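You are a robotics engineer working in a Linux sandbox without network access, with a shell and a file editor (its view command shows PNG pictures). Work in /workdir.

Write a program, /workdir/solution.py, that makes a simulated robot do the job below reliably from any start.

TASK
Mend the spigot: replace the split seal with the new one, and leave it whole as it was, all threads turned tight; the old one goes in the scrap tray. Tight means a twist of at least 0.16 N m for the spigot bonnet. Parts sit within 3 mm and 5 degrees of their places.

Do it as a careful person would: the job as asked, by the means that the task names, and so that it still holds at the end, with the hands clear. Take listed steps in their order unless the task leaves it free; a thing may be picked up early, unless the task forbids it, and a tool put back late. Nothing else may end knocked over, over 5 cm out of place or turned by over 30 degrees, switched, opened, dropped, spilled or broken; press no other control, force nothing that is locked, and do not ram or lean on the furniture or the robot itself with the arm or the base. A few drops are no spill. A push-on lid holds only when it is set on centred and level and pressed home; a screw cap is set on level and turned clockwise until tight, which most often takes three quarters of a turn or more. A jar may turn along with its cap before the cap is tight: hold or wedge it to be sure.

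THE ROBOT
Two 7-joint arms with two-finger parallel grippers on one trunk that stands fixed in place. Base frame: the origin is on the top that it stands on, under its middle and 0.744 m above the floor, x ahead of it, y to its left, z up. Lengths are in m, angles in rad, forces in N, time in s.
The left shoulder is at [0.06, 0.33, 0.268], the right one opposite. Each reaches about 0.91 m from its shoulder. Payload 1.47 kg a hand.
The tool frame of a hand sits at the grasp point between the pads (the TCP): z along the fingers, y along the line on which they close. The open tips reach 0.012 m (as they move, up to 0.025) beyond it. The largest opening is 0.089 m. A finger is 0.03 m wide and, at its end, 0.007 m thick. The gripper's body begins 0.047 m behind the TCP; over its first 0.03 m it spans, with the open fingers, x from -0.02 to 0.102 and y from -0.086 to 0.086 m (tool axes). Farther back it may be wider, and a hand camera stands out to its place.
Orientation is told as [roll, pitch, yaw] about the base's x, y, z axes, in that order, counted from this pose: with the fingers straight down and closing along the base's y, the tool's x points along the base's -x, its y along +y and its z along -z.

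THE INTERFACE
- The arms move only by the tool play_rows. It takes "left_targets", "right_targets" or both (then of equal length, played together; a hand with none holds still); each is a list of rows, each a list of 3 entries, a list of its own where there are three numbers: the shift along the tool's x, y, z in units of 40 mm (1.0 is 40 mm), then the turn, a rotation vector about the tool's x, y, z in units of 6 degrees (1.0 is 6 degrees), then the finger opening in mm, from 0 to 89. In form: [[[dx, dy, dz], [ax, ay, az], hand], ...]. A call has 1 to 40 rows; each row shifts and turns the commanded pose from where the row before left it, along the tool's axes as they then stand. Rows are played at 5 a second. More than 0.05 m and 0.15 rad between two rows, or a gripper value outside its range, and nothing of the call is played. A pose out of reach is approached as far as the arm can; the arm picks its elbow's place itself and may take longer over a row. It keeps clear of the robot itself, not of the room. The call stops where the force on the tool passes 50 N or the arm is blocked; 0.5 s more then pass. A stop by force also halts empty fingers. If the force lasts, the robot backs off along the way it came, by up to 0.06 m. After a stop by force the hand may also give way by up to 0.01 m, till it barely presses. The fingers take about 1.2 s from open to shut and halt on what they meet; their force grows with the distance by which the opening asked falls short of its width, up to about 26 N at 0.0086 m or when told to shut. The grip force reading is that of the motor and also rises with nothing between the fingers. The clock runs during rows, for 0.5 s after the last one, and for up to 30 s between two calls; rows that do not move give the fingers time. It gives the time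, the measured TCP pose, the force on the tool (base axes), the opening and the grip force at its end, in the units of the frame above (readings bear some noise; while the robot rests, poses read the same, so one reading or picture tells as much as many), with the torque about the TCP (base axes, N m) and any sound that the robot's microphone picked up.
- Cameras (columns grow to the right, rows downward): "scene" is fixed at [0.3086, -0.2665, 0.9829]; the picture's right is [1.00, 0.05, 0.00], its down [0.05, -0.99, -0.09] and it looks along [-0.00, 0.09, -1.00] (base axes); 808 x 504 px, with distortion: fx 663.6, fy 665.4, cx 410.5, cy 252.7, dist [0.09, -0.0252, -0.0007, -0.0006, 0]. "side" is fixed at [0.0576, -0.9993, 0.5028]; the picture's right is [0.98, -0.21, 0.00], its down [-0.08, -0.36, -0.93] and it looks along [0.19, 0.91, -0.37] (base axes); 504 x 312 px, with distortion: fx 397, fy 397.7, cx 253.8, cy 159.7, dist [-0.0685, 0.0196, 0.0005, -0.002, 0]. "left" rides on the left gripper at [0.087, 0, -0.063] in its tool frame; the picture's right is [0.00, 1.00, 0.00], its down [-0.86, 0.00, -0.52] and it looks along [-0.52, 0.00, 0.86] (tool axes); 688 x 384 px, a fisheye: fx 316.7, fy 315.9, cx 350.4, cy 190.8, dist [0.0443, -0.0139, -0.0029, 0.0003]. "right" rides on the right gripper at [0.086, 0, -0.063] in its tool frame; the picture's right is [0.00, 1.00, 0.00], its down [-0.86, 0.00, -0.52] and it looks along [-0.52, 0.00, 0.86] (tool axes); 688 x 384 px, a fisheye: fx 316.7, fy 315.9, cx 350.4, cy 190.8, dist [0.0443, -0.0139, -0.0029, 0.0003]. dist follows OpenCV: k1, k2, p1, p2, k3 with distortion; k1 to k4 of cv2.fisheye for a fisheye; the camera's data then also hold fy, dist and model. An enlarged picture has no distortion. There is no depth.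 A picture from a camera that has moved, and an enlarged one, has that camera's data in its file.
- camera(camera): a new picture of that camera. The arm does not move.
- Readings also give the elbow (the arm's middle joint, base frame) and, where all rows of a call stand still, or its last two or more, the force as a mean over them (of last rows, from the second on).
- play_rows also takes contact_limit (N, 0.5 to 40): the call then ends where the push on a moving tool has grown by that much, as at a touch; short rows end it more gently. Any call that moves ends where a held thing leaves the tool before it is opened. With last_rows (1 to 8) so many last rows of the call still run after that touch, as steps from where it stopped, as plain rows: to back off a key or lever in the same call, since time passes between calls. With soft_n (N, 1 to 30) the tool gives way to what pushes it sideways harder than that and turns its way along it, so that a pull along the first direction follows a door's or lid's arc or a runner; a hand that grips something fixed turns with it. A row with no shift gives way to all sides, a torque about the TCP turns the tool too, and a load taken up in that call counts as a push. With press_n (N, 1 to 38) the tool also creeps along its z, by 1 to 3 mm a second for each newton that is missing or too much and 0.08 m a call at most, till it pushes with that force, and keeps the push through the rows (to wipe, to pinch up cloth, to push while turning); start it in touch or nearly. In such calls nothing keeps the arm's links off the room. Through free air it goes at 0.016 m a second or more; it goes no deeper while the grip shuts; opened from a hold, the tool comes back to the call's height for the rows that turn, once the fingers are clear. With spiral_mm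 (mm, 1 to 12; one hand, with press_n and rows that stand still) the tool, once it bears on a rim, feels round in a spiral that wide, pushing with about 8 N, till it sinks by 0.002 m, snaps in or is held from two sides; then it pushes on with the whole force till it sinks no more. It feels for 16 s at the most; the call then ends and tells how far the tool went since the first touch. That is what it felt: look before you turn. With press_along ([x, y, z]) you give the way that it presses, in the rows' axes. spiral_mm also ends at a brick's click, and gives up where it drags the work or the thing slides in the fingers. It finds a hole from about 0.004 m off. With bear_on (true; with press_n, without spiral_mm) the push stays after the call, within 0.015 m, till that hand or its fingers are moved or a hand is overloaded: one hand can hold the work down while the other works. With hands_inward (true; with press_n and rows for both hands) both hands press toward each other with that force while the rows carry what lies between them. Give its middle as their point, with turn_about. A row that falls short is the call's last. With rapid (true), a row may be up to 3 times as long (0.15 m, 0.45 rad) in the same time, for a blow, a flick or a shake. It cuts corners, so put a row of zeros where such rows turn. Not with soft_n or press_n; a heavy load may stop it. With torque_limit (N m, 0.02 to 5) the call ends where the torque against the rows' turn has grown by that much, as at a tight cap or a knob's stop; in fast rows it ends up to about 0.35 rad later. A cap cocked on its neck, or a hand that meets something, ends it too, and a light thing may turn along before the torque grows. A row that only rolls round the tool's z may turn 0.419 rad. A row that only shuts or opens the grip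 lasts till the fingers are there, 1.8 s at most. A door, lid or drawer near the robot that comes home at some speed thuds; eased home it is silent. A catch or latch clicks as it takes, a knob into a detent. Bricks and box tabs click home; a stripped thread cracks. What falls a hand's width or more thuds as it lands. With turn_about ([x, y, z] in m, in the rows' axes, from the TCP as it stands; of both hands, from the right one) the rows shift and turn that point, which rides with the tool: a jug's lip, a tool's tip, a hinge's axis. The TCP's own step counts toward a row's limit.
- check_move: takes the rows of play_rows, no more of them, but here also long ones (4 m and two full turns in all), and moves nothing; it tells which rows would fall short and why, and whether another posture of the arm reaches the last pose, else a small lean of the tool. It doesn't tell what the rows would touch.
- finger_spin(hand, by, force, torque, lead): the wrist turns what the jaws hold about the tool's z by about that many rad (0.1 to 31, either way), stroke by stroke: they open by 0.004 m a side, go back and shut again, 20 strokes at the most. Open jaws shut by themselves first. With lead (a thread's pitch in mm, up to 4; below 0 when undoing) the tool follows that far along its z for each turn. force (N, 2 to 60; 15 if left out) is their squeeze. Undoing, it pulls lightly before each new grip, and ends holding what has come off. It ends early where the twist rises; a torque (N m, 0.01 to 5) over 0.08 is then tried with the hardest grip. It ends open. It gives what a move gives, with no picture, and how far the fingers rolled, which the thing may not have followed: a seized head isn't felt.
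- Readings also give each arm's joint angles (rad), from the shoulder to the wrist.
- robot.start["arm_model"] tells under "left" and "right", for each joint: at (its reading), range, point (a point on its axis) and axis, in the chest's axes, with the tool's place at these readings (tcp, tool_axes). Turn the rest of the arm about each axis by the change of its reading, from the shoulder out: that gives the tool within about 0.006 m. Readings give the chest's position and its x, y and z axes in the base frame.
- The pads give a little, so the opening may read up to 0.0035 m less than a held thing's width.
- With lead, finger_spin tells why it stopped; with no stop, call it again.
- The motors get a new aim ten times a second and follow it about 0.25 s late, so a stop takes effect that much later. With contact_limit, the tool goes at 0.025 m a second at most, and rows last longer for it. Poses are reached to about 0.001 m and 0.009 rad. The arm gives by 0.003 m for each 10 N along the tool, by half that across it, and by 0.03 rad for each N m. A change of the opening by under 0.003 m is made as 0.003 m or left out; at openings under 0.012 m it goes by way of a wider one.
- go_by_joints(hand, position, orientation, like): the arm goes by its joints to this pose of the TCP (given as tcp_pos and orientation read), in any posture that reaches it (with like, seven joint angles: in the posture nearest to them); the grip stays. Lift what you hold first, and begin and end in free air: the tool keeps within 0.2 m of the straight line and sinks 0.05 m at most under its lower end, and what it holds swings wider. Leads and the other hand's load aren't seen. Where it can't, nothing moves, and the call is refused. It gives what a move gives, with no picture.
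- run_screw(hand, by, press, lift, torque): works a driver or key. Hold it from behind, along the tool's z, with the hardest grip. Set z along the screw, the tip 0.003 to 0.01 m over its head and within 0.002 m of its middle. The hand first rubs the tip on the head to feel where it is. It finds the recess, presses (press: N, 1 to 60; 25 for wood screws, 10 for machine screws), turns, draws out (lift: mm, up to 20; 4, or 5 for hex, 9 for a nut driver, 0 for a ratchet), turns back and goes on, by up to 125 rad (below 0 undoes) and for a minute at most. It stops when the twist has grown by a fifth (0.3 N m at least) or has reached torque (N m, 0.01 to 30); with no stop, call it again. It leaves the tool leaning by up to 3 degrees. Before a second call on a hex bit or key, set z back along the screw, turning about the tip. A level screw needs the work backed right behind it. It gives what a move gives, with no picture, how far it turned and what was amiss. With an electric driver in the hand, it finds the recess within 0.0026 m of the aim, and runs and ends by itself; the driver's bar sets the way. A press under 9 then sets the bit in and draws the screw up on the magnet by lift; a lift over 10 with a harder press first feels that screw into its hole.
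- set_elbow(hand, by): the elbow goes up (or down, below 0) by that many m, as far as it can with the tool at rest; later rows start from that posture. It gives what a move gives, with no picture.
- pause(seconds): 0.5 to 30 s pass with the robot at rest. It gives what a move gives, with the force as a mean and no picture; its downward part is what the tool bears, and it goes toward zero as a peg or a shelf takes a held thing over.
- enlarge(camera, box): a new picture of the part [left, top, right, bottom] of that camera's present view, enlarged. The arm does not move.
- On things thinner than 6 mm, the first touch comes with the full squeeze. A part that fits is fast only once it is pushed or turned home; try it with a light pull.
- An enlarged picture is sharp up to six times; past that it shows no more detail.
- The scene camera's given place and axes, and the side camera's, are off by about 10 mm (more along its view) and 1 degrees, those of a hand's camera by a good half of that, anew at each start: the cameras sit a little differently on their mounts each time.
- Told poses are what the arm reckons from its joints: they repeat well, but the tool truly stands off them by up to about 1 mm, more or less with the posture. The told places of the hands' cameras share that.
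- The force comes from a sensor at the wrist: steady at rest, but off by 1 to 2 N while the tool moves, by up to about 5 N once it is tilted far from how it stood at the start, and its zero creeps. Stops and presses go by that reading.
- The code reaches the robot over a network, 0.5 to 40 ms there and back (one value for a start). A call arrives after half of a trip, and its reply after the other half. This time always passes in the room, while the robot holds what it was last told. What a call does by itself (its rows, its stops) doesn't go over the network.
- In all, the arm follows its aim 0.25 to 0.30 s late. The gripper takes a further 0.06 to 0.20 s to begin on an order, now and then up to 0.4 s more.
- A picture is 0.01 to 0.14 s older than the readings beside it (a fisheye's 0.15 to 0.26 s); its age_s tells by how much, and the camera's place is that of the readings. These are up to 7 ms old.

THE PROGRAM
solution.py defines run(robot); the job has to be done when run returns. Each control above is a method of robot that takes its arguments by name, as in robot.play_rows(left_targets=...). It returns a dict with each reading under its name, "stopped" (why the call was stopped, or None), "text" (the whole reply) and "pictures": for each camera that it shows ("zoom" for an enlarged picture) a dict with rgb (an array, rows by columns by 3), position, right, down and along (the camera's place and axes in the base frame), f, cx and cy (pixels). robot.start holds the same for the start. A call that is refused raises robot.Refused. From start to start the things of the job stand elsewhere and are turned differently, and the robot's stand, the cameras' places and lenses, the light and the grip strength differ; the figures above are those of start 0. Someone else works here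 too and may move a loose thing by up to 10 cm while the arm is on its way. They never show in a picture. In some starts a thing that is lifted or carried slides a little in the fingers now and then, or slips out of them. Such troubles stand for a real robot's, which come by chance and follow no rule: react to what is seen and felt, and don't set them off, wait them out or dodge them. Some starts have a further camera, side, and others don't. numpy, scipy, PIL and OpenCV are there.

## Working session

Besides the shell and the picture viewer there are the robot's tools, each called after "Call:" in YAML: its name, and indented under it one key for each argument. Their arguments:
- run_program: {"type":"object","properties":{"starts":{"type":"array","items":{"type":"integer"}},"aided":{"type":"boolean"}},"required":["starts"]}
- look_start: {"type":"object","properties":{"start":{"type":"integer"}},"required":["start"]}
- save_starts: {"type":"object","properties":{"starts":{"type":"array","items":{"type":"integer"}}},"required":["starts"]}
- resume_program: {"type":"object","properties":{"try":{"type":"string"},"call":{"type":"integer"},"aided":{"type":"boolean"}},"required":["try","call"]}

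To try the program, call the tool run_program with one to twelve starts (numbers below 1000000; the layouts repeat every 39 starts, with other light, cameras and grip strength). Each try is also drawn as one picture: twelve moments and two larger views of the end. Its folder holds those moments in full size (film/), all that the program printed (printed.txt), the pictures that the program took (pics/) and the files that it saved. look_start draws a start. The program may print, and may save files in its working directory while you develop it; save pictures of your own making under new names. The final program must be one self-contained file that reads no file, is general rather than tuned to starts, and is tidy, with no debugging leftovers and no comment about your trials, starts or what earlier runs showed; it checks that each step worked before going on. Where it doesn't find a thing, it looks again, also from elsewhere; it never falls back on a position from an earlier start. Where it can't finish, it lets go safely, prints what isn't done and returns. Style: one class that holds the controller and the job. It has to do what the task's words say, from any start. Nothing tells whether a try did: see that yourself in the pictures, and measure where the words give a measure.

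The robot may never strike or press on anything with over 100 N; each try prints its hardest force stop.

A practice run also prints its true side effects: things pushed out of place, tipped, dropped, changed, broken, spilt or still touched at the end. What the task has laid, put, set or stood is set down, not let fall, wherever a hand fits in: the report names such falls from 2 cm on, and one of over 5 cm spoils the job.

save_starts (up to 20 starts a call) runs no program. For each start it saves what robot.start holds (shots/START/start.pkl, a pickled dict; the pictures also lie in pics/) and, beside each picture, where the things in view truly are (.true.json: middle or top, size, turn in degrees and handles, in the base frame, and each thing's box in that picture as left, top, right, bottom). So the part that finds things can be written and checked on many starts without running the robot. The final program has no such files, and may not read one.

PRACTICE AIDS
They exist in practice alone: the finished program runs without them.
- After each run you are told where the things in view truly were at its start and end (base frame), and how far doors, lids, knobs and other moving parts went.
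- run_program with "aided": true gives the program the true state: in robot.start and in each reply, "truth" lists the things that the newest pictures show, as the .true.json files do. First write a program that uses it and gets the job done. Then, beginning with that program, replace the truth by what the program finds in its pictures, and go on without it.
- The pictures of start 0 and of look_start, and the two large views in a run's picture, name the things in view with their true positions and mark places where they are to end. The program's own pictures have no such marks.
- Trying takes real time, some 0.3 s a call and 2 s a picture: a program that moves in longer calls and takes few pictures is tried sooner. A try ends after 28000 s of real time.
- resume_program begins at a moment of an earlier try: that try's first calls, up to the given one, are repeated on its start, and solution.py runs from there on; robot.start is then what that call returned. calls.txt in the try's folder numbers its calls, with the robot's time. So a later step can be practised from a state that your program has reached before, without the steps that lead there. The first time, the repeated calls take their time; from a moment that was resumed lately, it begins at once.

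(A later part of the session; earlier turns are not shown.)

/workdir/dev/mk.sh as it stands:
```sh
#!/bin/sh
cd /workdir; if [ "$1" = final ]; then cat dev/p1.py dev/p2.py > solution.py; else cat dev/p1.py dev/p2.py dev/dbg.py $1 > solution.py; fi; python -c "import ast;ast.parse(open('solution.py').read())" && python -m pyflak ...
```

```bash
cd /workdir && sed -n '421,$p' dev/p2.py; cat dev/dbg.py
```

```text
        self.hover(centre + 0.1 * UP, 0.19)
        self.calibrate_on_fingers()
        capped = self.on_spigot("bonnet")
        if self.lever_heading is None:
            pose = self.spot_spigot(self.look(), centre, 0.1)
            if pose is None:
                raise RuntimeError("the hand camera does not show the spigot")
            self.poses.update(spigot=pose, bonnet=moved(pose, BONNET.home * UP))
        spigot, bonnet = self.poses["spigot"], self.poses["bonnet"]
        views, swivels = [], []
        for _ in range(3):
            swivels.append(self.hover(spigot[:3, 3] + 0.1 * UP, 0.09, swivels))
            self.look()
            views.append(self.look(spigot[:3, 3] + 0.1 * UP, 0.21))

        def place(x):
            return moved(spigot, x[6:9], x[9] * UP), moved(bonnet, x[6:9], (x[9] + x[10]) * UP)

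        def arrange(x, view):
            to_camera = inv(view.pose @ frame(x[:3], x[3:6]))
            things = [*zip([SHAPES["spigot"], SHAPES["bonnet"]][:1 + capped], place(x)), *view.fingers]
            return [(model, to_camera @ pose, 1) for model, pose in things]

        doubt = 0.01 if self.lever_heading is None else 0.00003
        x, share = fit_edges(views, arrange, [0.003] * 3 + [0.01] * 3 + [0.01, 0.01, doubt, 0.1, 0.05],
                             (0.008, 0.006, 0.004, 0.003, 0.002, 0.001, 0.0007, 0.0007))
        if share < 0.5:
            raise RuntimeError("the spigot's edges do not fit its model")
        self.mounts[self.hand] = inv(views[0].told) @ views[0].pose @ frame(x[:3], x[3:6])
        self.poses["spigot"] = place(x)[0]
        self.table = self.cells[..., 2] = self.poses["spigot"][2, 3]
        if capped:
            self.poses["bonnet"] = place(x)[1]
        if self.lever_heading is None:
            self.lever_heading = bearing(self.poses["bonnet"][:3, 0])

    def on_spigot(self, name):
        offset = self.poses[name][:3, 3] - self.poses["spigot"][:3, 3]
        return bool(norm(offset[:2]) < 0.012 and offset[2] > 0.04)

    def in_tray(self, point):
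        return "tray" in self.poses and bool((abs(carry(inv(self.poses["tray"]), point)[:2]) < (0.04, 0.05)).all())

    def floor(self, point):
        """Height of the table, or of the tray's floor or the spigot's plate, under a point."""
        x, y, _ = carry(inv(self.poses["spigot"]), point)
        return self.table + 0.004 * (self.in_tray(point) or (-0.03 < x < 0.085 and abs(y) < 0.044))

    def rests(self, name, fallen=False):
        """The ways in which a thing can stand, or lie, on a level top."""
        if not fallen:
            angles = {"tray": np.arange(12) * np.pi / 12, "bonnet": np.arange(16) * TURN / 16}.get(name, [0.0])
            return [frame(turn=angle * UP) for angle in angles]
        if name == "bonnet":
            sides = [frame(height * UP, (0, tilt, 0)) @ frame(turn=roll * UP)
                     for height, tilt in ((0.02, np.pi / 2), (0.026, 1.95)) for roll in (0, np.pi / 2)]
        else:
            sides = [frame(0.0095 * UP, (0, 1.505, 0))]
        return [frame(turn=angle * UP) @ side for angle in np.arange(24) * TURN / 24 for side in sides]

    def sightings(self, name, view, centre, radius):
        """Poses (with how well they fit, the best first) at which a view shows a loose thing."""
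        def refine(pose):
            turnable = pose[2, 2] < 0.7 or "seal" not in name
            if name in PARTS:
                lowest = carry(pose, SHAPES[name].points)[:, 2].min()
                pose = moved(pose, (self.floor(carry(pose, 0.012 * UP)) - lowest) * UP)
            return self.measure(name, view, pose, [0.005, 0.005, 0, 0, 0, 0.2 * turnable])[::-1]

        found = [refine(self.poses[name])] if name in self.poses and not self.on_spigot(name) else []
        for fallen in (False, True)[:1 + (name in PARTS)]:
            if all(fit < 0.75 for fit, _ in found):
                count = (12 if fallen else 40) if name == "new seal" else 4
                guesses = spot(view, SHAPES[name], self.rests(name, fallen), np.r_[centre[:2], self.table], radius, count)
                found += [refine(pose) for _, pose in guesses[:6]]
        return sorted(found, key=lambda pair: -pair[0])

    def sight(self, name, view, centre, radius):
        """Notes the thing's pose if the view shows it near a place, or on the spigot. Returns whether it does."""
        fit, pose = [*self.sightings(name, view, centre, radius), (0.0, None)][0]
        if fit < 0.75 and name in PARTS and self.shows_on_spigot(name, view):
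            if name not in self.poses or not self.on_spigot(name):
                self.poses[name] = moved(self.poses["spigot"], PARTS[name].home * UP)
            return True
        if fit > 0.6:
            self.poses[name] = pose
        return fit > 0.6

    def shows_on_spigot(self, name, view):
        height, span = (0.125, 0.01) if name == "bonnet" else (RIM, 0.006)
        points = self.poses["spigot"][:3, 3] + height * UP + grid(0.001, span, span, 0)
        return colour_at(view, project(view, carry(inv(view.pose), points)), SHAPES[name].colour).mean() > 0.25

    def locate(self, name):
        """Finds a thing anew: where it was last seen, then from higher up, then all around."""
        spigot, held = self.poses["spigot"][:3, 3], self.held
        last = np.r_[self.poses.get(name, self.poses["spigot"])[:2, 3], self.table]
        around = [p for p in np.vstack([last + 0.15 * circle(5), last + 0.33 * circle(8)])
                  if self.look_up(self.room, p[None])[0] > 0]
        swivels = []
        for point, height in [(last, 0.2), (last, 0.3), (spigot, 0.3)] + [(p, 0.26) for p in around]:
            try:
                swivels.append(self.hover(point, height, swivels[-2:]))
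            except RuntimeError:
                if self.held != held:
                    raise
            if self.sight(name, self.look(), point, 0.3):
                return
        raise RuntimeError(f"the {name} is nowhere to be seen")

    def get_ready(self, name, *places):
        """Finds a part, with the arm that suits both it and the places where it is needed."""
        self.locate(name)
        if self.choose_arm(name, *places):
            self.measure_spigot()
            self.locate(name)

    # ------------------------------------------------------------ picking and placing

    def grips(self, name, leans=(0,)):
        """Tool poses that take the part as it stands or lies, and how far each is off the part's axis."""
        pose, part = self.poses[name], PARTS[name]
        lying = pose[2, 2] < 0.7
        headings = bearing(pose[:3, 2]) + np.array([0, np.pi]) if lying else np.arange(48) * TURN / 48
        poses, slants = [], []
        for heading, lean in product(headings, np.radians(leans)):
            turn = frame(turn=heading * UP) @ DOWNWARD @ frame(turn=(0, lean, 0))
            slant = np.arccos(np.clip(-turn[:3, 2] @ pose[:3, 2], -1, 1))
            tips = carry(pose, ((part.tips_lying if lying else part.tips) + 0.015 * np.sin(slant)) * UP)
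            if lying:
                tips[2] = self.floor(tips) + 0.003 + 0.015 * abs(np.sin(lean))
            poses.append(moved(turn, tips) @ frame(-tip_reach(part.width) * UP))
            slants.append(slant)
        return np.array(poses), np.array(slants)

    def lower(self, goal):
        if self.line(goal, 0.005, contact_limit=6):
            raise RuntimeError("the hand touched something on its way down")

    def close_on(self, name):
        self.set_fingers(0.0)
        if abs(self.read("finger_gap") - PARTS[name].width) > 0.004:
            raise RuntimeError(f"the fingers did not close on the {name}")
        self.held, self.in_hand = name, inv(self.tool()) @ self.poses[name]
        self.in_hand[1, 3] = 0.0

    def release(self):
        """Opens the fingers just clear of the part, where it is."""
        if abs(self.aim - self.tool())[2, 3] > 0.003:
            self.line(self.tool())  # unbends the arm, so that it does not spring
        if self.held:
            self.poses[self.held], self.held = self.tool() @ self.in_hand, None
        self.set_fingers(min(0.089, round(float(self.read("finger_gap")) + 0.016, 3)))

    def pick_up(self, name, cost):
        """Takes a loose part, once a close look confirms its place; cost(poses, slants) rates the grips."""
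        part = PARTS[name]
        ends = np.outer([0, part.height], UP)
        self.set_fingers(part.width + 0.02)
        for _ in range(3):
            before = carry(self.poses[name], ends)
            leans = [0, 8, -8, 15, -15, 22, -22] if self.poses[name][2, 2] > 0.7 else range(-60, 61, 10)
            goals, slants = self.grips(name, leans)
            goal = self.approach(goals, cost(goals, slants), part.height - part.tips + 0.025, [name])
            if not self.sight(name, self.look(before.mean(0), 0.12), before.mean(0), 0.04) or self.on_spigot(name):
                break
            shifts = carry(self.poses[name], ends) - before
            if norm(shifts, axis=1).max() < 0.003:
                self.lower(moved(goal, shifts.mean(0)))
                self.close_on(name)
                self.check_hold()
                return self.rise()
        raise RuntimeError(f"the {name} is no longer where it was")

    def check_hold(self):
        """Looks how the part now sits in the fingers, since it may have slid."""
        tool = self.tool()
        pose = tool @ self.in_hand
        view = self.look(carry(pose, PARTS[self.held].height / 2 * UP), 0.11)
        pose, fit = self.measure(self.held, view, pose, [0.002, 0.001, 0, 0, 0, 0.1 * (self.held == "bonnet")], tool)
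        return inv(tool) @ pose, fit

    def fetch(self, name, most_slant, cost=lambda goals: 0.0):
        """Takes a part for the spigot; one that lies, or can only be taken aslant, is first stood elsewhere."""
        for _ in range(4):
            self.pick_up(name, lambda goals, slants: cost(goals) + 3 * slants)
            if -self.in_hand[2, 2] > np.cos(most_slant):
                return
            self.put_on_table()
            self.get_ready(name, "spigot", "spigot")
        raise RuntimeError(f"the {name} cannot be taken from above")

    def holds_at(self, point, rest=np.eye(4)):
        """Tool poses that rest the held part on a point in this way, turned to all headings."""
        return np.array([frame(point, angle * UP) for angle in np.arange(48) * TURN / 48]) @ rest @ inv(self.in_hand)

    def loose_holds_at(self, point):
        """Tool poses that rest the held part on a point whichever way up, and how much each leans."""
        poses, leans = self.poses_over(point, 0.0)
        for pose in poses:
            outline = carry(pose @ self.in_hand, SHAPES[self.held].points[::5])
            pose[:3, 3] += point - np.r_[outline[:, :2].mean(0), outline[:, 2].min()]
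        return poses, leans

    def set_down(self, goal):
        """Lowers the held part till it touches, lets go and lifts the hand."""
        self.lower(moved(goal, 0.018 * UP))
        if not self.line(moved(goal, -0.01 * UP), 0.0015, contact_limit=3):
            raise RuntimeError(f"the {self.held} met nothing to stand on")
        self.release()
        self.rise()

    def free_spots(self):
        """Places on the bare table near the spigot with room around them, the best first."""
        points = self.cells[::3, ::3].reshape(-1, 3)
        points = points[norm(points - self.poses["spigot"][:3, 3], axis=1) < 0.35]
        posts = self.posts()
        space = np.minimum(self.look_up(0.005 * distance_transform_edt(self.bare), points),
                           (norm(points[:, None, :2] - posts[:, :2], axis=2) - posts[:, 2]).min(1))
        points, space = points[space > 0.03], space[space > 0.03]
        costs = norm(points - self.poses["spigot"][:3, 3], axis=1) + 12 * np.maximum(0.075 - space, 0)
        for swivel in np.linspace(-1.9, 1.9, 5):
            stances = np.c_[points + 0.027 * UP, np.tile([swivel, 0, 0], (len(points), 1))]
            costs += 0.2 * np.minimum(self.strain(self.poses_of(stances)), 1.5)
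        spots = []
        for point in points[np.argsort(costs)]:
            if all(norm(point - other) > 0.04 for other in spots):
                spots.append(point)
        return spots[:6]

    def put_on_table(self):
        """Stands the held part on a spot that the hand camera shows to be bare.

        A part held well aslant may be let go a little tipped, for it rights itself; or else laid down.
        """
        axis = unit(np.cross(self.in_hand[2, :3], -UP))
        tips = [0.0, 0.13, 0.26] if -self.in_hand[2, 2] < 0.85 else [0.0]
        rests = [frame(PARTS[self.held].radius * np.sin(tip) * UP, tip * axis) for tip in tips]
        for point in self.free_spots():
            standing = np.vstack([self.holds_at(point, rest) for rest in rests])
            lying, leans = self.loose_holds_at(point)
            costs = np.r_[1.5 * np.repeat(tips, len(standing) // len(tips)), 2 + leans]
            goal = self.approach([*standing, *lying], costs, 0.09)
            view = self.look()
            pixels = project(view, carry(inv(view.pose), point + grid(0.004, 0.024, 0.024, 0)))
            if (colour_at(view, pixels, GREEN) + ~in_picture(view, pixels)).mean() > 0.7:
                return self.set_down(goal)
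        raise RuntimeError(f"there is no free place for the {self.held}")

    # ------------------------------------------------------------ working at the spigot

    def swivel(self):
        return self.stances_of(self.aim)[0, 3]

    def foot_height(self):
        return (self.tool() @ self.in_hand)[2, 3] - self.table

    def swivel_range(self):
        """The swivels between which the open hand can turn where it is."""
        stance, ends = self.stances_of(self.aim)[0], []
        opening, self.opening = self.opening, 0.058
        for way in (-1, 1):
            swivels = stance[3] + way * np.arange(0, max(0.1, 2.6 - way * stance[3]), 0.15)
            poses = self.poses_of([np.r_[stance[:3], swivel, stance[4:]] for swivel in swivels])
            gaps = self.clearance(poses, [*PARTS, "spigot"])
            count = min(self.reachable_rows(poses), np.cumprod(gaps >= min(0.0, gaps[0])).sum())
            ends.append(swivels[max(0, count - 2)])
        self.opening = opening
        if ends[1] - ends[0] < 0.25:
            raise RuntimeError("the hand has no room to turn")
        return ends

    def spin(self, angle, step=0.35, **limit):
        """Turns the hand about the spigot's axis, anticlockwise; a held bonnet follows its thread."""
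        count = int(abs(angle) / step) + 1
        axis = frame(self.poses["spigot"][:3, 3])
        lead = PITCH / TURN * UP * (self.held is not None)
        return self.play([axis @ frame(lead * a, a * UP) @ inv(axis) @ self.aim
                          for a in np.linspace(0, angle, count + 1)[1:]], **limit)

    def regrip_bonnet(self, swivel):
        """Lets go of the bonnet, turns back to this swivel and takes hold again."""
        if self.held:
            self.release()
        self.correct_aim()
        self.line(self.poses_of([*self.poses["spigot"][:2, 3], self.aim[2, 3], self.swivel(), 0, 0])[0])
        self.spin(swivel - self.swivel())
        self.close_on("bonnet")

    def feel_axis(self):
        """Corrects the spigot's place by where a grip on one of its parts has drawn the hand."""
        tool, spigot = self.tool(), self.poses["spigot"]
        across = tool[:3, 1] * [1, 1, 0]
        self.poses["spigot"] = moved(spigot, 0.6 * across * np.clip(across @ (tool - spigot)[:3, 3], -0.003, 0.003))

    def reach_for(self, name):
        """Puts the open fingers around a part that is on the spigot."""
        part = PARTS[name]
        self.poses[name][:2, 3] = self.poses["spigot"][:2, 3]
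        self.set_fingers(part.width + 0.016)
        self.lower(self.approach(self.grips(name)[0], 0.0, part.height - part.tips + 0.015, [*PARTS, "neck"]))

    def press_stem(self, force):
        """Presses shut fingers on the seal in the neck. Returns how far above its seat it then is."""
        self.set_fingers(0.0)
        top = self.poses["spigot"][:3, 3] + (SEAL.home + SEAL.height + tip_reach(0.0)) * UP
        poses, leans = self.poses_over(top, 0.0)
        goal = self.approach(poses[leans == 0], 0.0, 0.035, [*PARTS, "neck"])
        if not self.line(moved(goal, -0.006 * UP), 0.002, contact_limit=3):
            raise RuntimeError("there is no seal in the neck")
        if force:
            self.push(top[2] - 0.004, force)
            self.line(self.tool())
        height = self.tool()[2, 3] - top[2]
        self.rise(0.16)
        return height

    def pull_seal(self, name):
        self.poses[name] = moved(self.poses["spigot"], (SEAL.home + self.press_stem(0)) * UP)
        self.reach_for(name)
        self.close_on(name)
        self.feel_axis()
        self.push(self.aim[2, 3] + RIM - self.foot_height(), PRESS + 4)
        if self.foot_height() < RIM - 0.003:
            raise RuntimeError(f"the {name} does not come out")
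        self.rise()

    def enter(self, goal, force, level):
        """Lowers the held part into or over the neck till its foot is under a level, feeling for the way in."""
        above = (RIM + 0.006 + self.table - (goal @ self.in_hand)[2, 3]) * UP
        for offset in [0 * UP, *0.002 * circle(6)]:
            self.lower(moved(goal, offset + above))
            self.line(moved(goal, offset - 0.006 * UP), 0.001, contact_limit=force)
            if self.foot_height() < level:
                return
            self.line(moved(goal, offset + above))
        raise RuntimeError(f"the {self.held} does not pass the spigot's rim")

    def unscrew(self):
        self.reach_for("bonnet")
        low, high = self.swivel_range()
        for _ in range(int(5 * TURN / (high - low)) + 1):
            self.regrip_bonnet(low)
            self.feel_axis()
            self.spin(high - low)
            if not self.line(moved(self.aim, 0.008 * UP), 0.001, contact_limit=7):
                return self.rise()
            self.feel_axis()
        raise RuntimeError("the bonnet does not come off its thread")

    def tighten(self):
        """Turns the held bonnet clockwise till it is tight. Returns the twist with which it then resists."""
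        low, high = self.swivel_range()
        zero, turned_so_far, tight = self.read("torque")[2], 0.0, False
        self.line(moved(self.aim, -0.0015 * UP))
        while not tight:
            if turned_so_far > 5 * TURN:
                raise RuntimeError("the bonnet does not take the thread")
            if self.swivel() < low + 0.05:
                self.regrip_bonnet(high)
            before, loose = self.swivel(), 2.8 * TURN - turned_so_far
            angle, step = (min(before - low, loose), 0.35) if loose > 0.05 else (before - low, 0.05)
            tight = self.spin(-min(angle, 37 * step), step, torque_limit=0.2)
            tight = tight or self.read("torque")[2] - zero > 0.1
            turned_so_far += before - self.swivel()
            self.feel_axis()
        for _ in range(25):
            if self.swivel() < low:
                self.regrip_bonnet(min(high, low + 1.0))
            self.spin(-0.035)
            if self.read("torque")[2] - zero > TIGHT:
                return
        raise RuntimeError("the bonnet does not get tight")

    # ------------------------------------------------------------ the job

    def survey(self):
        if self.lever_heading is None:
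            self.find_spigot()
            self.choose_arm("new seal", "tray", "spigot", "spigot", "spigot")
        self.measure_spigot()
        self.get_ready("new seal", "tray", "spigot", "spigot", "spigot")

    def take_off_bonnet(self):
        self.locate("bonnet")
        if self.on_spigot("bonnet"):
            self.unscrew()
            self.check_hold()
            self.put_on_table()

    def scrap_split_seal(self):
        name = "split seal"
        self.locate("tray")
        self.get_ready(name, "tray")
        if self.on_spigot(name):
            self.pull_seal(name)
        elif self.in_tray(carry(self.poses[name], 0.02 * UP)):
            return
        else:
            self.pick_up(name, lambda goals, _: 3 * np.arccos(np.clip(-goals[:, 2, 2], -1, 1)))
        self.locate("tray")
        goals, leans = self.loose_holds_at(carry(self.poses["tray"], 0.004 * UP))
        goal = self.approach(goals, 2 * leans, 0.04)
        self.check_hold()
        self.set_down(goal)
        self.locate("tray")
        self.locate(name)
        if not self.in_tray(carry(self.poses[name], 0.02 * UP)):
            raise RuntimeError("the split seal is not in the tray")

    def seat_new_seal(self):
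        name = "new seal"
        self.get_ready(name, "spigot", "spigot")
        if not self.on_spigot(name):
            self.fetch(name, 0.42)
            seat = self.poses["spigot"][:3, 3] + SEAL.home * UP
            goal = self.approach(self.holds_at(seat), 0.0, 0.06, ["neck"])
            self.check_hold()
            self.enter(goal, 4, RIM - 0.0015)
            self.push(goal[2, 3] + 0.002, PRESS)
            if self.foot_height() > RIM - 0.015:
                raise RuntimeError("the new seal does not go into the neck")
            self.release()
            self.rise(0.16)
        if all(self.press_stem(force) > 0.002 for force in (20, PRESS)):
            self.pull_seal(name)
            raise RuntimeError("the new seal does not go home")

    def screw_on_bonnet(self):
        name = "bonnet"
        self.take_off_bonnet()
        self.get_ready(name, "spigot", "spigot")

        def start():
            return frame(self.poses["spigot"][:3, 3] + THREAD_START * UP, self.lever_heading * UP)

        self.fetch(name, 0.05, lambda goals: self.strain(start() @ inv(self.poses[name]) @ goals, [*PARTS, "neck"]))
        goal = self.approach([start() @ inv(self.in_hand)], 0.0, 0.05, [*PARTS, "neck"])
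        self.check_hold()
        self.enter(goal, 6, THREAD_START + 0.002)
        self.tighten()
        self.release()
        self.rise(0.2)
        home = moved(start(), (BONNET.home - THREAD_START) * UP)
        self.measure(name, self.look(carry(home, 0.02 * UP), 0.15), home, [0, 0, 0.004, 0, 0, 0.2])

    def let_go(self):
        """Leaves the hand empty and above the work. A part that is fast on the spigot stays there."""
        if self.held:
            self.line(self.tool())
            if self.foot_height() > RIM or not self.line(moved(self.aim, 0.02 * UP), 0.002, contact_limit=4):
                self.rise()
                self.put_on_table()
        if self.opening == 0:
            self.release()
        if self.hand:
            self.rise()

    def attempt(self, step):
        """Tries a step afresh till it works, a few times at most. Returns whether it did."""
        for _ in range(6):
            try:
                self.let_go()
                step()
                return True
            except RuntimeError as trouble:
                print(f"Trouble: {trouble}")
        return False

    def run(self):
        steps = [("find the spigot and the new seal", self.survey),
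                 ("take the bonnet off", self.take_off_bonnet),
                 ("put the split seal in the scrap tray", self.scrap_split_seal),
                 ("seat the new seal", self.seat_new_seal),
                 ("screw the bonnet on tight", self.screw_on_bonnet)]
        while steps and self.attempt(steps[0][1]):
            steps.pop(0)
        self.attempt(lambda: self.hand and self.rise(0.3))
        print("Not done: " + "; ".join(what for what, _ in steps) if steps else "The spigot is mended.")


def run(robot):
    SpigotMender(robot).run()


# ===== debug wrapper
import time, traceback, pickle, functools
np.set_printoptions(precision=4, suppress=True, linewidth=220, legacy="1.25")
def log(*a):
    open("log.txt", "a").write(" ".join(str(x) for x in a) + "\n")
def mm(v): return (np.asarray(v) * 1000).round(1)
_fit = fit_edges
def fit_edges(views, arrange, spread, *a):
    x, share = _fit(views, arrange, spread, *a)
    if len(x) != 6: log("      fit", mm(x), round(share, 2))
    return x, share
class Dbg(SpigotMender):
    truth = {}; n = 0; views = []
    def call(self, control, **kw):
        try: r = super().call(control, **kw)
        except RuntimeError as e:
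            log("   REFUSED", e); raise
        Dbg.n += 1
        for t in r.get("truth") or []:
            if "centre" in t: self.truth[t["name"]] = dict(t, at=Dbg.n)
        h = self.hand
        if control == "check_move":
            if "short" in r["text"]: log(f"   #{self.n} check", re.sub(r"(\d+), [\d, ]+", r"\1.. ", r["text"], 1)[:170])
        elif control not in ("camera", "enlarge"):
            opt = {k: v for k, v in kw.items() if "targets" not in k and k not in ("hand", "position", "orientation")}
            st = self.stances_of(self.tool())[0]
            extra = " | ".join(l for l in r["text"].split("\n") if not l.startswith(("left_", "right_", "chest", "t:")) and "joints allow" not in l)
            extra = re.sub(r"stopped in row (\d+) \(\w+ hand\): (the force on the tool changed by as much as was asked|the torque grew by the amount asked)[^|]*", r"STOP\1 ", extra)
            log(f"   #{self.n} t={r['t']} n={len(kw.get(h + '_targets', []))} {opt or ''} xy={mm(st[:2])} h={mm(st[2] - self.table)} sw={st[3]:.2f} ln={norm(st[4:]):.2f} F={r[h + '_ft_force']} Tz={r[h + '_torque'][2]} gap={mm(r[h + '_finger_gap'])} gf={r[h + '_grasp_force']} {extra[:200]}")
        else:
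            self.pic = next(iter(r["pictures"].values()))
        return r
    def tru(self, name):
        t = self.truth.get({"bonnet": "spigot bonnet", "tray": "scrap tray"}.get(name, name))
        return t if t and t["at"] == Dbg.n else None
    def err(self, name, pose):
        t = self.tru(name)
        if not t: return ""
        c = carry(pose, (PARTS[name].height / 2 if name in PARTS else 0.011) * UP)
        return f"ERR {mm(c - t['centre'])} yaw {np.degrees(wrap(bearing(pose[:3, 0]) - np.radians(t['yaw']))):.0f} truetilt {t.get('tilt')}"
    def look(self, *a, **k):
        v = super().look(*a, **k)
        self.views.append(dict(n=self.n, pic={k: x for k, x in self.pic.items() if k != "rgb"}, key=int(self.pic["rgb"].sum()), tool=self.tool(), gap=float(self.read("finger_gap")), mount=inv(v.told) @ v.pose,
                               poses={k: p.copy() for k, p in self.poses.items()}, held=self.held, in_hand=self.in_hand, table=self.table, hand=self.hand, flipped=self.flipped, truth={k: t for k, t in self.truth.items() if t["at"] == Dbg.n}))
        return v
    def sightings(self, name, view, centre, radius):
        t0 = time.time(); f = super().sightings(name, view, centre, radius)
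        self.views[-1].setdefault("asks", []).append((name, np.array(centre), radius))
        log(f"   #{self.n} sight {name} r={radius}", [round(a, 2) for a, _ in f[:4]], *((mm(f[0][1][:3, 3]), "tilt", round(np.degrees(np.arccos(np.clip(f[0][1][2, 2], -1, 1)))), self.err(name, f[0][1])) if f else (self.tru(name),)), f"{time.time() - t0:.1f}s")
        return f
    def check_hold(self, *a):
        before, name = self.in_hand, self.held
        self.last = None
        try: return super().check_hold(*a)
        finally:
            t = self.tru(name); p, fit = self.last; p = inv(self.tool()) @ p; mid = PARTS[name].height / 2 * UP
            self.views[-1]["hold"] = True
            log(f"   #{self.n} hold {name} seen-shift", mm(carry(p, mid) - carry(before, mid)), "turn", np.degrees(Rotation.from_matrix((p @ inv(before))[:3, :3]).as_rotvec()).round(1), "fit", round(fit, 2),
                *(("TRUE-shift", mm(carry(inv(self.tool()), t["centre"]) - carry(before, mid)), self.err(name, self.tool() @ p)) if t else ()))
    def measure(self, name, view, pose, *a):
        self.last = out = super().measure(name, view, pose, *a)
        if name == "bonnet" and not self.held and pose[2, 3] > self.table + 0.05:
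            log(f"   #{self.n} FINAL bonnet dz", mm(out[0][2, 3] - self.table - BONNET.home), "dyaw", np.degrees(wrap(bearing(out[0][:3, 0]) - self.lever_heading)).round(1), "fit", round(out[1], 2), self.err(name, out[0]))
        return out
    def measure_spigot(self):
        super().measure_spigot()
        log("   SPIGOT", mm(self.poses["spigot"][:3, 3]), self.err("bonnet", self.poses["bonnet"]), "mount", mm(self.mounts[self.hand][:3, 3]), self.hand, self.flipped)
    def feel_axis(self):
        super().feel_axis(); log("      axis", mm(self.poses["spigot"][:2, 3]))
def traced(name):
    def f(self, *a, **k):
        if name != "shows_on_spigot": log(name, *[x for x in a if isinstance(x, (str, int))])
        try: out = getattr(SpigotMender, name)(self, *a, **k)
        except RuntimeError as e:
            log("!!", name, e); raise
        if out is not None and name in ("swivel_range", "choose_arm", "shows_on_spigot", "press_stem"): log("   ->", name, np.round(np.array(out, float), 4))
        if name == "enter": log("   -> enter foot", mm(self.foot_height()))
        return out
    return f
for _n in "survey choose_arm locate pick_up set_down put_on_table swivel_range unscrew take_off_bonnet scrap_split_seal seat_new_seal screw_on_bonnet press_stem pull_seal tighten enter shows_on_spigot".split():
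    if hasattr(SpigotMender, _n): setattr(Dbg, _n, traced(_n))
def run(robot):
    m = Dbg(robot)
    try: m.run()
    except Exception:
        log(traceback.format_exc()); print(traceback.format_exc()[-200:])
    pickle.dump(dict(views=m.views, bare=m.bare, room=m.room, origin=None if m.cells is None else m.cells[0, 0], poses=m.poses, shoulders=m.shoulders), open("dbg.pkl", "wb"))
```

```bash
cd /workdir && cat dev/off.py dev/ed.py tmp/t4.py tmp/t5.py tmp/t3.py; ls runs | tail -30
```

```text
"""Offline replay of a run's views."""
import glob, pickle, sys, os
import numpy as np, cv2
from PIL import Image
np.set_printoptions(precision=4, suppress=True, linewidth=200, legacy="1.25")
exec(open('/workdir/dev/p1.py').read() + open('/workdir/dev/p2.py').read())
def mm(v): return (np.asarray(v) * 1000).round(1)
TN = {"bonnet": "spigot bonnet", "tray": "scrap tray"}
def load(run, pick=lambda v: True):
    d = pickle.load(open(run + '/dbg.pkl', 'rb'))
    files = sorted([f for f in glob.glob(run + '/pics/*.png') if not os.path.basename(f).startswith('000')], key=lambda f: int(os.path.basename(f).split('_')[0]))
    files = files[len(files) - len(d['views']):]
    for v, f in zip(d['views'], files):
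        if not pick(v): continue
        rgb = np.array(Image.open(f).convert('RGB'))
        if 'key' in v and v['key'] != int(rgb.sum()): print('mismatch', f); continue
        view = make_view(dict(v['pic'], rgb=rgb), v['mount']); view.rgb = rgb; view.file = f
        view.fingers = [(finger_shape(v['gap']), v['tool'])]
        m = SpigotMender.__new__(SpigotMender)
        m.poses = dict(v['poses']); m.held = v['held']; m.in_hand = v['in_hand']; m.table = v['table']; m.hand = v['hand']; m.flipped = v.get('flipped')
        m.tool = lambda v=v: v['tool']; m.look = lambda *a, view=view, **k: view; m.shoulders = d.get('shoulders')
        yield m, view, v
def draw(view, model, pose, others=(), img=None, col=(255, 0, 255), s=1):
    img = cv2.resize(view.rgb, None, fx=s, fy=s, interpolation=cv2.INTER_CUBIC) if img is None else img
    p = inv(view.pose) @ pose
    seen, outline = visible_edges(model, p, others)
    for q, o in zip(edge_pixels(view, model, p, seen)[0], outline):
        cv2.circle(img, tuple(int(x) for x in ((q + .5) * s - .5).round()), 1, col if o else (0, 255, 255), -1)
    return img
import re
class Ed:
    def __init__(self, f): self.f = f; self.s = open(f).read()
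    def sub(self, old, new, count=1):
        assert old in self.s, old
        self.s = self.s.replace(old, new, count); return self
    def method(self, name, new):
        m = re.search(r"    def %s\(.*?(?=\n    def |\n    # ---|\n\ndef run)" % name, self.s, re.S)
        assert m, name
        self.s = self.s[:m.start()] + (new.strip("\n") + "\n" + self.s[m.end():] if new else self.s[m.end() + 1:]); return self
    def function(self, name, new):
        m = re.search(r"^def %s\(.*?(?=\n\n\n|\n\Z)" % name, self.s, re.S | re.M)
        assert m, name
        self.s = self.s[:m.start()] + new.strip("\n") + self.s[m.end():]; return self
    def save(self): open(self.f, 'w').write(self.s)
exec(open('/workdir/dev/off.py').read())
import time, collections
from multiprocessing import Pool
names = sys.argv[1].split(','); forget = 'F' in sys.argv[2]; runs = sys.argv[3:]
def one(run):
    out=[]
    for m, view, v in load(run, lambda v: any(a[0] in names for a in v.get('asks', []))):
        for name, centre, radius in v['asks']:
            if name not in names: continue
            t = v['truth'].get(TN.get(name,name))
            if forget: m.poses.pop(name, None)
            t0=time.time(); f = m.sightings(name, view, centre, radius); dt=time.time()-t0
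            mid = (PARTS[name].height/2 if name in PARTS else 0.011)*UP
            ok = [t is not None and norm((carry(p,mid)-t['centre'])) < 0.007 and (p[2,2]>0.7)==(t['tilt']<45) for _,p in f]
            far = [t is None or norm((carry(p,mid)-t['centre'])) > 0.012 or (p[2,2]>0.7)!=(t['tilt']<45) for _,p in f]
            good = max([a for (a,_),o in zip(f,ok) if o], default=0); bad = max([a for (a,_),o in zip(f,far) if o], default=0)
            vis = t is not None and t['centre'][2] < m.table+0.05 and in_picture(view, project(view, carry(inv(view.pose), t['centre'])), 25) and norm((t['centre']-centre)[:2])<radius
            out.append((name, os.path.basename(run), v['n'], bool(vis), round(good,2), round(bad,2), radius, t and t['tilt'], round(dt,1)))
    return out
res = sum(Pool(2).map(one, runs), [])
for name in names:
    r=[x for x in res if x[0]==name]; g=np.array([x[4] for x in r if x[3]]); b=np.array([x[5] for x in r])
    print(name, len(g), 'good pct', np.percentile(g,[0,5,25,50]).round(2), 'bad pct', np.percentile(b,[50,90,100]).round(2), 'time', max(x[-1] for x in r))
    for x in r:
        if (x[3] and x[4]<0.66) or x[5]>0.52: print('   ', x[1:])
exec(open('/workdir/dev/off.py').read())
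ims=[]
for spec in sys.argv[1:]:
    run, n, name = spec.split(':'); n=int(n); name={'n':'new seal','s':'split seal','b':'bonnet','t':'tray'}[name]
    for m, view, v in load('runs/'+run.replace('_','_start'), lambda v: v['n']==n):
        t = v['truth'].get(TN.get(name,name))
        _, centre, radius = [a for a in v['asks'] if a[0]==name][0]
        if 'KEEP' not in os.environ: m.poses.pop(name,None)
        f = m.sightings(name, view, centre, radius); print(spec, [(round(a,2), mm(p[:3,3])) for a,p in f[:2]], t and (t['centre'], t['tilt']))
        pose = f[0][1] if f else frame(t['centre'])
        mid = carry(pose, 0.02*UP) if 'TRUE' not in os.environ else np.array(t['centre'])
        size = (0.2 if name=='tray' else 0.09)*view.focal[0]/norm(mid-view.pose[:3,3]); s = 400/size
        c = (project(view, carry(inv(view.pose), mid))*s).astype(int)
        img = draw(view, SHAPES[name], pose, m.in_front(view,name), s=s)
        img = np.pad(img, ((500,500),(500,500),(0,0)))[c[1]+300:c[1]+700, c[0]+300:c[0]+700].copy()
        cv2.putText(img, f"{spec} {f[0][0] if f else 0:.2f}", (4,14), 0, 0.5, (255,0,0)); ims.append(img)
while len(ims)%4 and len(ims)>4: ims.append(0*ims[0])
Image.fromarray(np.vstack([np.hstack(ims[i:i+4]) for i in range(0,len(ims),4)])).save('tmp/m.png')
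exec(open('/workdir/dev/off.py').read())
run, n, name = sys.argv[1], int(sys.argv[2]), sys.argv[3]
for m, view, v in load(run, lambda v: v['n']==n):
    t = v['truth'].get(TN.get(name,name)); print(t)
    _, centre, radius = [a for a in v['asks'] if a[0]==name][0]
    g = spot(view, SHAPES[name], m.rests(name), np.r_[centre[:2], m.table], radius, 16)
    print([(round(a,2), mm(p[:2,3])) for a,p in g[:8]])
    f = m.sightings(name, view, centre, radius); print([(round(a,2), mm(p[:3,3])) for a,p in f])
    s = 4 if view.model else 2
    c = project(view, carry(inv(view.pose), t['centre'])).astype(int)*s
    img = draw(view, SHAPES[name], min(f, key=lambda q: norm(q[1][:2,3]-t['centre'][:2]))[1], m.in_front(view,name), s=s)
    cl = cv2.resize((255*view.classes[..., [SHAPES[name].colour, GREEN, DARK]]).astype(np.uint8), None, fx=s, fy=s)
    crop = lambda im: np.pad(im, ((300,300),(300,300),(0,0)))[c[1]+100:c[1]+500, c[0]+100:c[0]+500]
    Image.fromarray(np.hstack([crop(img), crop(cl), cv2.resize(cl, (int(400*view.size[0]/view.size[1]),400))])).save('tmp/m.png')
003_start0
004_start33
005_start33
006_start33
007_start33
008_start8
009_start8
010_start33
011_start33
012_start3
013_start11
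013_start22
013_start32
014_start32
015_start32
016_start22
017_start0
017_start3
017_start33
017_start8
018_start0
018_start3
018_start33
018_start8
019_start0
020_start17
020_start3
020_start33
020_start8
```

```bash
cd /workdir && dev/mk.sh
```

```text
1337 solution.py
```

Call:
run_program:
  starts: [17,16]
  aided: true

```text
start 17: the program ran to its end; ended at 335 s after 219 calls; force stops 0; side effects: none; picture: runs/021_start17/film.png
truly, at the start (base frame, m): new seal middle [0.61, 0.804, 0.019], turned -143.0 degrees; spigot bonnet middle [0.513, 0.854, 0.101], turned 146.0 degrees; scrap tray top [0.448, 0.992, 0.001], turned -48.0 degrees; leaflet middle [0.297, 0.119, 0.13], turned -34.0 degrees; leaflet middle [0.374, 0.599, 0.13], turned 147.0 degrees; leaflet middle [0.684, 0.212, 0.13], turned 146.0 degrees; pump plunger middle [0.691, 0.446, 0.049], turned 146.0 degrees; portion ring middle [0.659, 0.552, 0.004], turned 146.0 degrees
truly, at the end (base frame, m): new seal middle [0.513, 0.854, 0.077], turned -137.0 degrees; spigot bonnet middle [0.513, 0.854, 0.101], turned 145.0 degrees; split seal middle [0.453, 1.0, 0.023], turned 136.0 degrees; scrap tray top [0.448, 0.992, 0.001], turned -48.0 degrees; leaflet middle [0.321, 0.133, 0.13], turned -41.0 degrees; scrap tray middle [0.448, 0.992, 0.008], turned 132.0 degrees; leaflet middle [0.374, 0.599, 0.13], turned 147.0 degrees; portion ring middle [0.659, 0.552, 0.004], turned 146.0 degrees; leaflet middle [0.684, 0.212, 0.13], turned 146.0 degrees; pump head middle [0.782, 0.626, 0.012], turned -124.0 degrees; collar nut middle [0.743, 0.532, 0.009], turned 146.0 degrees
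The spigot is mended.

start 16: the program ran to its end; ended at 654 s after 457 calls; force stops 0; side effects: none; picture: runs/021_start16/film.png
truly, at the start (base frame, m): new seal middle [0.098, -0.217, 0.021], turned -151.0 degrees; spigot bonnet middle [0.169, -0.242, 0.103], turned -102.0 degrees; scrap tray top [0.243, -0.088, 0.004], turned 76.0 degrees; leaflet middle [0.401, -0.258, 0.132], turned -100.0 degrees; portion ring middle [0.394, 0.008, 0.007], turned -102.0 degrees; scrap tray middle [0.243, -0.088, 0.011], turned -104.0 degrees; pump plunger middle [0.48, 0.077, 0.052], turned -102.0 degrees; pump head middle [0.279, 0.093, 0.015], turned -12.0 degrees; collar nut middle [0.381, 0.092, 0.011], turned -102.0 degrees
truly, at the end (base frame, m): new seal middle [0.169, -0.242, 0.08], turned -142.0 degrees; spigot bonnet middle [0.169, -0.242, 0.103], turned -104.0 degrees; split seal middle [0.243, -0.088, 0.025], turned -82.0 degrees; scrap tray top [0.243, -0.088, 0.004], turned 76.0 degrees; leaflet middle [0.401, -0.258, 0.132], turned -100.0 degrees; scrap tray middle [0.243, -0.088, 0.011], turned -104.0 degrees; portion ring middle [0.394, 0.008, 0.007], turned -102.0 degrees
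Trouble: the spigot's edges do not fit its model
Trouble: the spigot's edges do not fit its model
Trouble: the bonnet does not pass the spigot's rim
The spigot is mended.
```

```bash
cd /workdir && grep -nE "SPIGOT|hold|FINAL|-> (press|enter|swivel|choose)|!!|  fit " runs/021_start16/log.txt | cut -c1-230; echo; grep -E "SPIGOT|hold|FINAL|-> (press|enter|swivel)|!!|sight" runs/021_start17/log.txt | cut -c1-200
```

```text
5:   -> choose_arm 1.0
8:      fit [1.2 0.1 1. ] 0.4
13:      fit [ -1.2  -1.7  -3.7   0.6 -18.9  -3.    1.    7.7 -11.3 -67.    3.2] 0.36
14:!! survey the spigot's edges do not fit its model
18:   -> choose_arm 1.0
21:      fit [0.9 0.5 0.9] 0.39
29:      fit [  0.4  -3.1   2.2   3.3 -13.8  -6.4   1.9   1.8 -17.8 -60.8  -5.5] 0.32
30:!! survey the spigot's edges do not fit its model
36:   -> choose_arm 1.0
39:      fit [1.3 0.5 0.7] 0.4
43:      fit [  2.    0.1  -0.3   1.7 -15.6   1.9   0.8   2.7  -1.5 -69.4   1.5] 0.69
44:   SPIGOT [ 169.  -241.8   -1.5] ERR [-0.   0.2 -0.5] yaw 91 truetilt 0 mount [ -5.3   1.1 -14.5] left False
49:   -> choose_arm 0.0
60:   -> swivel_range [1.3824 2.4324]
212:   #195 hold bonnet seen-shift [ 0.6 -0.5  0. ] turn [-0.  0.  2.] fit 0.66 TRUE-shift [-0.3 -0.8  0.9] ERR [0.7 0.6 0.9] yaw 91 truetilt 0
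230:   -> choose_arm 0.0
237:   -> press_stem 0.0016
253:   #234 hold split seal seen-shift [1.7 0.3 0. ] turn [ 0. -0.  0.] fit 0.32 TRUE-shift [-0.2  0.2  0.1] ERR [1.8 0.3 0.1] yaw 92 truetilt 2
271:   -> choose_arm 0.0
278:   #255 hold new seal seen-shift [-0.1  0.6 -0. ] turn [ 0.  0. -0.] fit 0.48 TRUE-shift [ 0.8 -0.4 -1.1] ERR [-0.2 -1.5 -1. ] yaw 150 truetilt 0
281:   #260 hold new seal seen-shift [0.4 0.3 0. ] turn [ 0. -0. -0.] fit 0.08 TRUE-shift [-0.2 -0.4 -1.4] ERR [ 0.8 -0.1 -1.4] yaw 151 truetilt 0
285:   -> enter foot 78.5
306:   -> press_stem 0.0014
319:   -> choose_arm 0.0
326:   #301 hold bonnet seen-shift [ 0. -0.  0.] turn [ 0.  -0.  -2.2] fit 0.69 TRUE-shift [ 0.5  0.2 -1.5] ERR [ 0.4  0.3 -1.5] yaw 93 truetilt 0
329:   #306 hold bonnet seen-shift [ 3.  -0.4  0. ] turn [-0.  -0.  -1.9] fit 0.42 TRUE-shift [-0.7 -0.1  3.8] ERR [3.7 0.2 3.9] yaw 96 truetilt 2
352:!! enter the bonnet does not pass the spigot's rim
353:!! screw_on_bonnet the bonnet does not pass the spigot's rim
372:   -> choose_arm 0.0
379:   #351 hold bonnet seen-shift [-0.2  0.2 -0. ] turn [-0.   0.  -0.7] fit 0.73 TRUE-shift [ 0.5  0.  -1.4] ERR [-0.7 -0.1 -1.4] yaw 92 truetilt 0
382:   #356 hold bonnet seen-shift [-0.5  0.2 -0. ] turn [ 0.   0.  -0.8] fit 0.81 TRUE-shift [-0.6  0.4 -1.5] ERR [ 0.1  0.2 -1.5] yaw 92 truetilt 0
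386:   -> enter foot 78.5
390:   -> swivel_range [1.2196 2.4196]
502:   #455 FINAL bonnet dz 0.2 dyaw -2.8 fit 0.88 ERR [ 0.   0.5 -0.3] yaw 90 truetilt 0

   SPIGOT [512.8 854.3  -4.1] ERR [-0.2  0.3 -1.1] yaw 90 truetilt 0 mount [-0.7  2.8 -4. ] left False
   #21 sight new seal r=0.3 [0.88, 0.39, 0.31, 0.27] [610.1 803.7  -4.1] tilt 0 ERR [ 0.1 -0.3 -1.6] yaw 143 truetilt 0 0.3s
   #24 sight bonnet r=0.3 [0.45, 0.42, 0.42, 0.31] [510.9 868.4  19.9] tilt 90 ERR [  7.4  43.9 -81.1] yaw 16 truetilt 0 1.8s
   -> swivel_range [-2.304  2.346]
   #61 hold bonnet seen-shift [-0.1  0.3 -0. ] turn [0.  0.  2.6] fit 0.83 TRUE-shift [ 0.2  0.7 -0.4] ERR [ 0.3 -0.4 -0.4] yaw 90 truetilt 1
   #72 sight tray r=0.3 [0.85, 0.7, 0.48, 0.21] [450.3 993.6  -4.1] tilt 0 ERR [ 2.3  1.6 -1.1] yaw -1 truetilt 0 0.3s
   #75 sight split seal r=0.3 [0.42, 0.42, 0.36, 0.36] [580.4 861.9   5.4] tilt 86 ERR [ 46.6  12.8 -70.2] yaw 21 truetilt 0 0.6s
   -> press_stem 0.001
   #96 sight tray r=0.3 [0.97] [448.1 992.8  -4.1] tilt 0 ERR [ 0.1  0.8 -1.1] yaw 0 truetilt 0 0.0s
   #99 hold split seal seen-shift [ 1.1 -0.6  0. ] turn [-0. -0.  0.] fit 0.45 TRUE-shift [0.2 0.  0.7] ERR [0.2 0.8 1. ] yaw 86 truetilt 19
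   #107 sight tray r=0.3 [1.0] [448.2 992.7  -4.1] tilt 0 ERR [ 0.2  0.7 -1.1] yaw -0 truetilt 0 0.0s
   #110 sight split seal r=0.3 [0.37, 0.32, 0.32, 0.31] [ 151.9 1152.4    5.4] tilt 86 ERR [-307.4  131.9  -16.2] yaw 117 truetilt 0 0.6s
   #113 sight split seal r=0.3 [0.61, 0.58, 0.52, 0.5] [445.3 995.5   9.4] tilt 86 ERR [ 11.5   5.  -12.2] yaw -110 truetilt 0 0.6s
   #116 sight new seal r=0.3 [0.89] [609.3 804.3  -4.1] tilt 0 ERR [-0.7  0.3 -1.6] yaw 143 truetilt 0 0.0s
   #120 sight new seal r=0.04 [0.91] [609.8 804.2  -4.1] tilt 0 ERR [-0.2  0.2 -1.6] yaw 143 truetilt 0 0.0s
   #123 hold new seal seen-shift [-0.3  0.2  0. ] turn [ 0. -0.  0.] fit 0.11 TRUE-shift [ 0.2 -0.5 -1.6] ERR [ 0.3 -0.7 -1.6] yaw 143 truetilt 1
   #128 hold new seal seen-shift [-0.6  0.3  0. ] turn [ 0. -0.  0.] fit 0.17 TRUE-shift [-0.   0.4 -1.9] ERR [-0.4 -0.2 -2. ] yaw 144 truetilt 1
   -> enter foot 79.7
   -> press_stem 0.0008
   #163 sight bonnet r=0.3 [0.95] [359. 861.  -4.] tilt 0 ERR [-0.  -0.1 -1. ] yaw 90 truetilt 0 0.0s
   #166 sight bonnet r=0.3 [0.95] [359. 861.  -4.] tilt 0 ERR [ 0.  -0.1 -1. ] yaw 90 truetilt 0 0.0s
   #170 sight bonnet r=0.04 [0.97] [359.1 860.9  -4. ] tilt 0 ERR [ 0.1 -0.2 -1. ] yaw 90 truetilt 0 0.0s
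   #173 hold bonnet seen-shift [-0.5 -0.1 -0. ] turn [-0.   0.  -0.1] fit 0.68 TRUE-shift [-0.2 -0.  -1. ] ERR [-0.1  0.3 -1. ] yaw 90 truetilt 0
   #178 hold bonnet seen-shift [-0.4 -0.4 -0. ] turn [-0.   0.  -1.4] fit 0.72 TRUE-shift [ 0.6 -0.9 -1.5] ERR [-0.2 -1.1 -1.5] yaw 91 truetilt 0
   -> enter foot 78.6
   -> swivel_range [-2.3665  2.4335]
   #217 FINAL bonnet dz 0.1 dyaw -1.2 fit 0.94 ERR [-0.1  0.1 -1. ] yaw 90 truetilt 0
```

View /workdir/runs/021_start16/film.png

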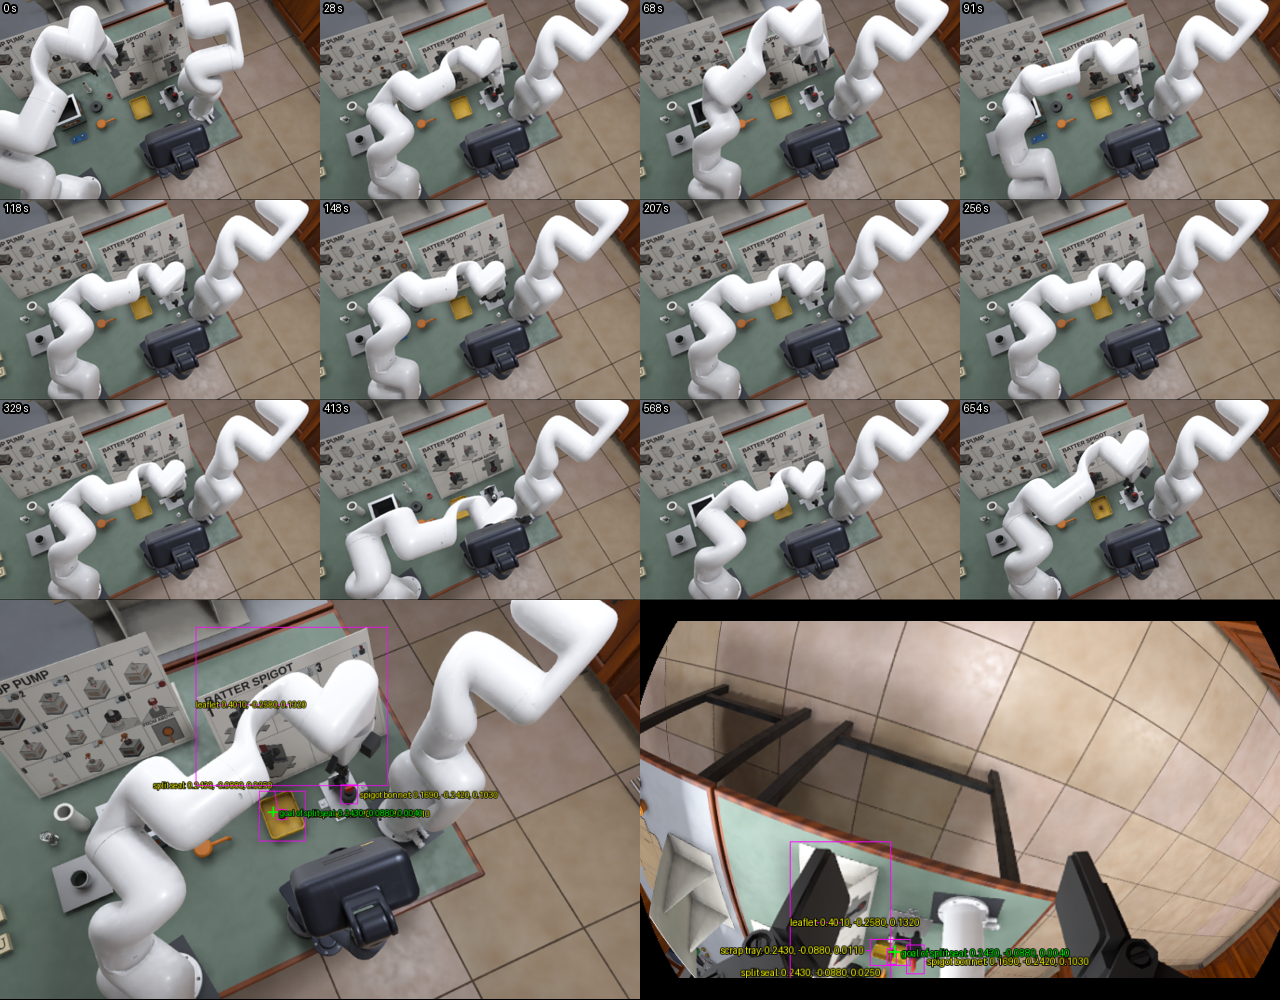

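```bash
cd /workdir && python tmp/t4.py "new seal,split seal,bonnet,tray" K runs/019_* runs/020_* runs/021_* 2>&1 | tail -60; TRUE=1 KEEP=1 python tmp/t5.py 021_17:110:s 021_17:113:s 021_17:75:s 021_17:72:t
```

```text
new seal 32 good pct [0.55 0.62 0.77 0.8 ] bad pct [0.   0.44 0.53] time 1.6
    ('019_start0', 108, True, 0.55, 0.38, 0.3, 0, 1.4)
    ('020_start17', 21, True, 0.88, 0.53, 0.3, 0, 0.3)
    ('020_start3', 25, True, 0.62, 0.48, 0.3, 0, 1.5)
    ('020_start33', 120, True, 0.62, 0.24, 0.04, 0, 0.6)
split seal 15 good pct [0.31 0.5  0.74 0.81] bad pct [0.28 0.6  0.68] time 0.6
    ('019_start0', 105, True, 0.63, 0.31, 0.3, 0, 0.5)
    ('020_start17', 94, False, 0, 0.58, 0.3, 0, 0.5)
    ('020_start17', 184, True, 0.83, 0.66, 0.3, 86, 0.5)
    ('020_start33', 77, False, 0, 0.68, 0.3, 0, 0.5)
    ('020_start8', 183, False, 0, 0.53, 0.3, 0, 0.5)
    ('021_start17', 110, True, 0.31, 0.37, 0.3, 0, 0.5)
    ('021_start17', 113, True, 0.58, 0.61, 0.3, 0, 0.5)
bonnet 19 good pct [0.85 0.86 0.92 0.95] bad pct [0.   0.44 0.49] time 2.1
tray 30 good pct [0.56 0.62 0.76 0.86] bad pct [0.   0.49 0.56] time 0.3
    ('019_start0', 72, True, 0.62, 0.45, 0.3, 0, 0.2)
    ('020_start33', 71, True, 0.56, 0.37, 0.3, 0, 0.1)
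    ('020_start8', 180, True, 0.62, 0.35, 0.3, 0, 0.1)
    ('021_start16', 207, True, 0.96, 0.56, 0.3, 0, 0.2)
021_17:110:s [(0.37, array([ 151.9, 1152.4,    5.4])), (0.32, array([417.1, 973.7,   9.4]))] ([0.453, 1.0, 0.023], 0)
021_17:113:s [(0.61, array([445.3, 995.5,   9.4])), (0.58, array([ 457.3, 1001.4,   -0.1]))] ([0.453, 1.0, 0.023], 0)
021_17:75:s [(0.42, array([580.4, 861.9,   5.4])), (0.42, array([580.6, 861.7,   5.4]))] ([0.513, 0.854, 0.077], 0)
021_17:72:t [(0.85, array([450.3, 993.6,  -4.1])), (0.7, array([450.5, 992.8,  -4.1]))] ([0.448, 0.992, 0.008], 0)
```

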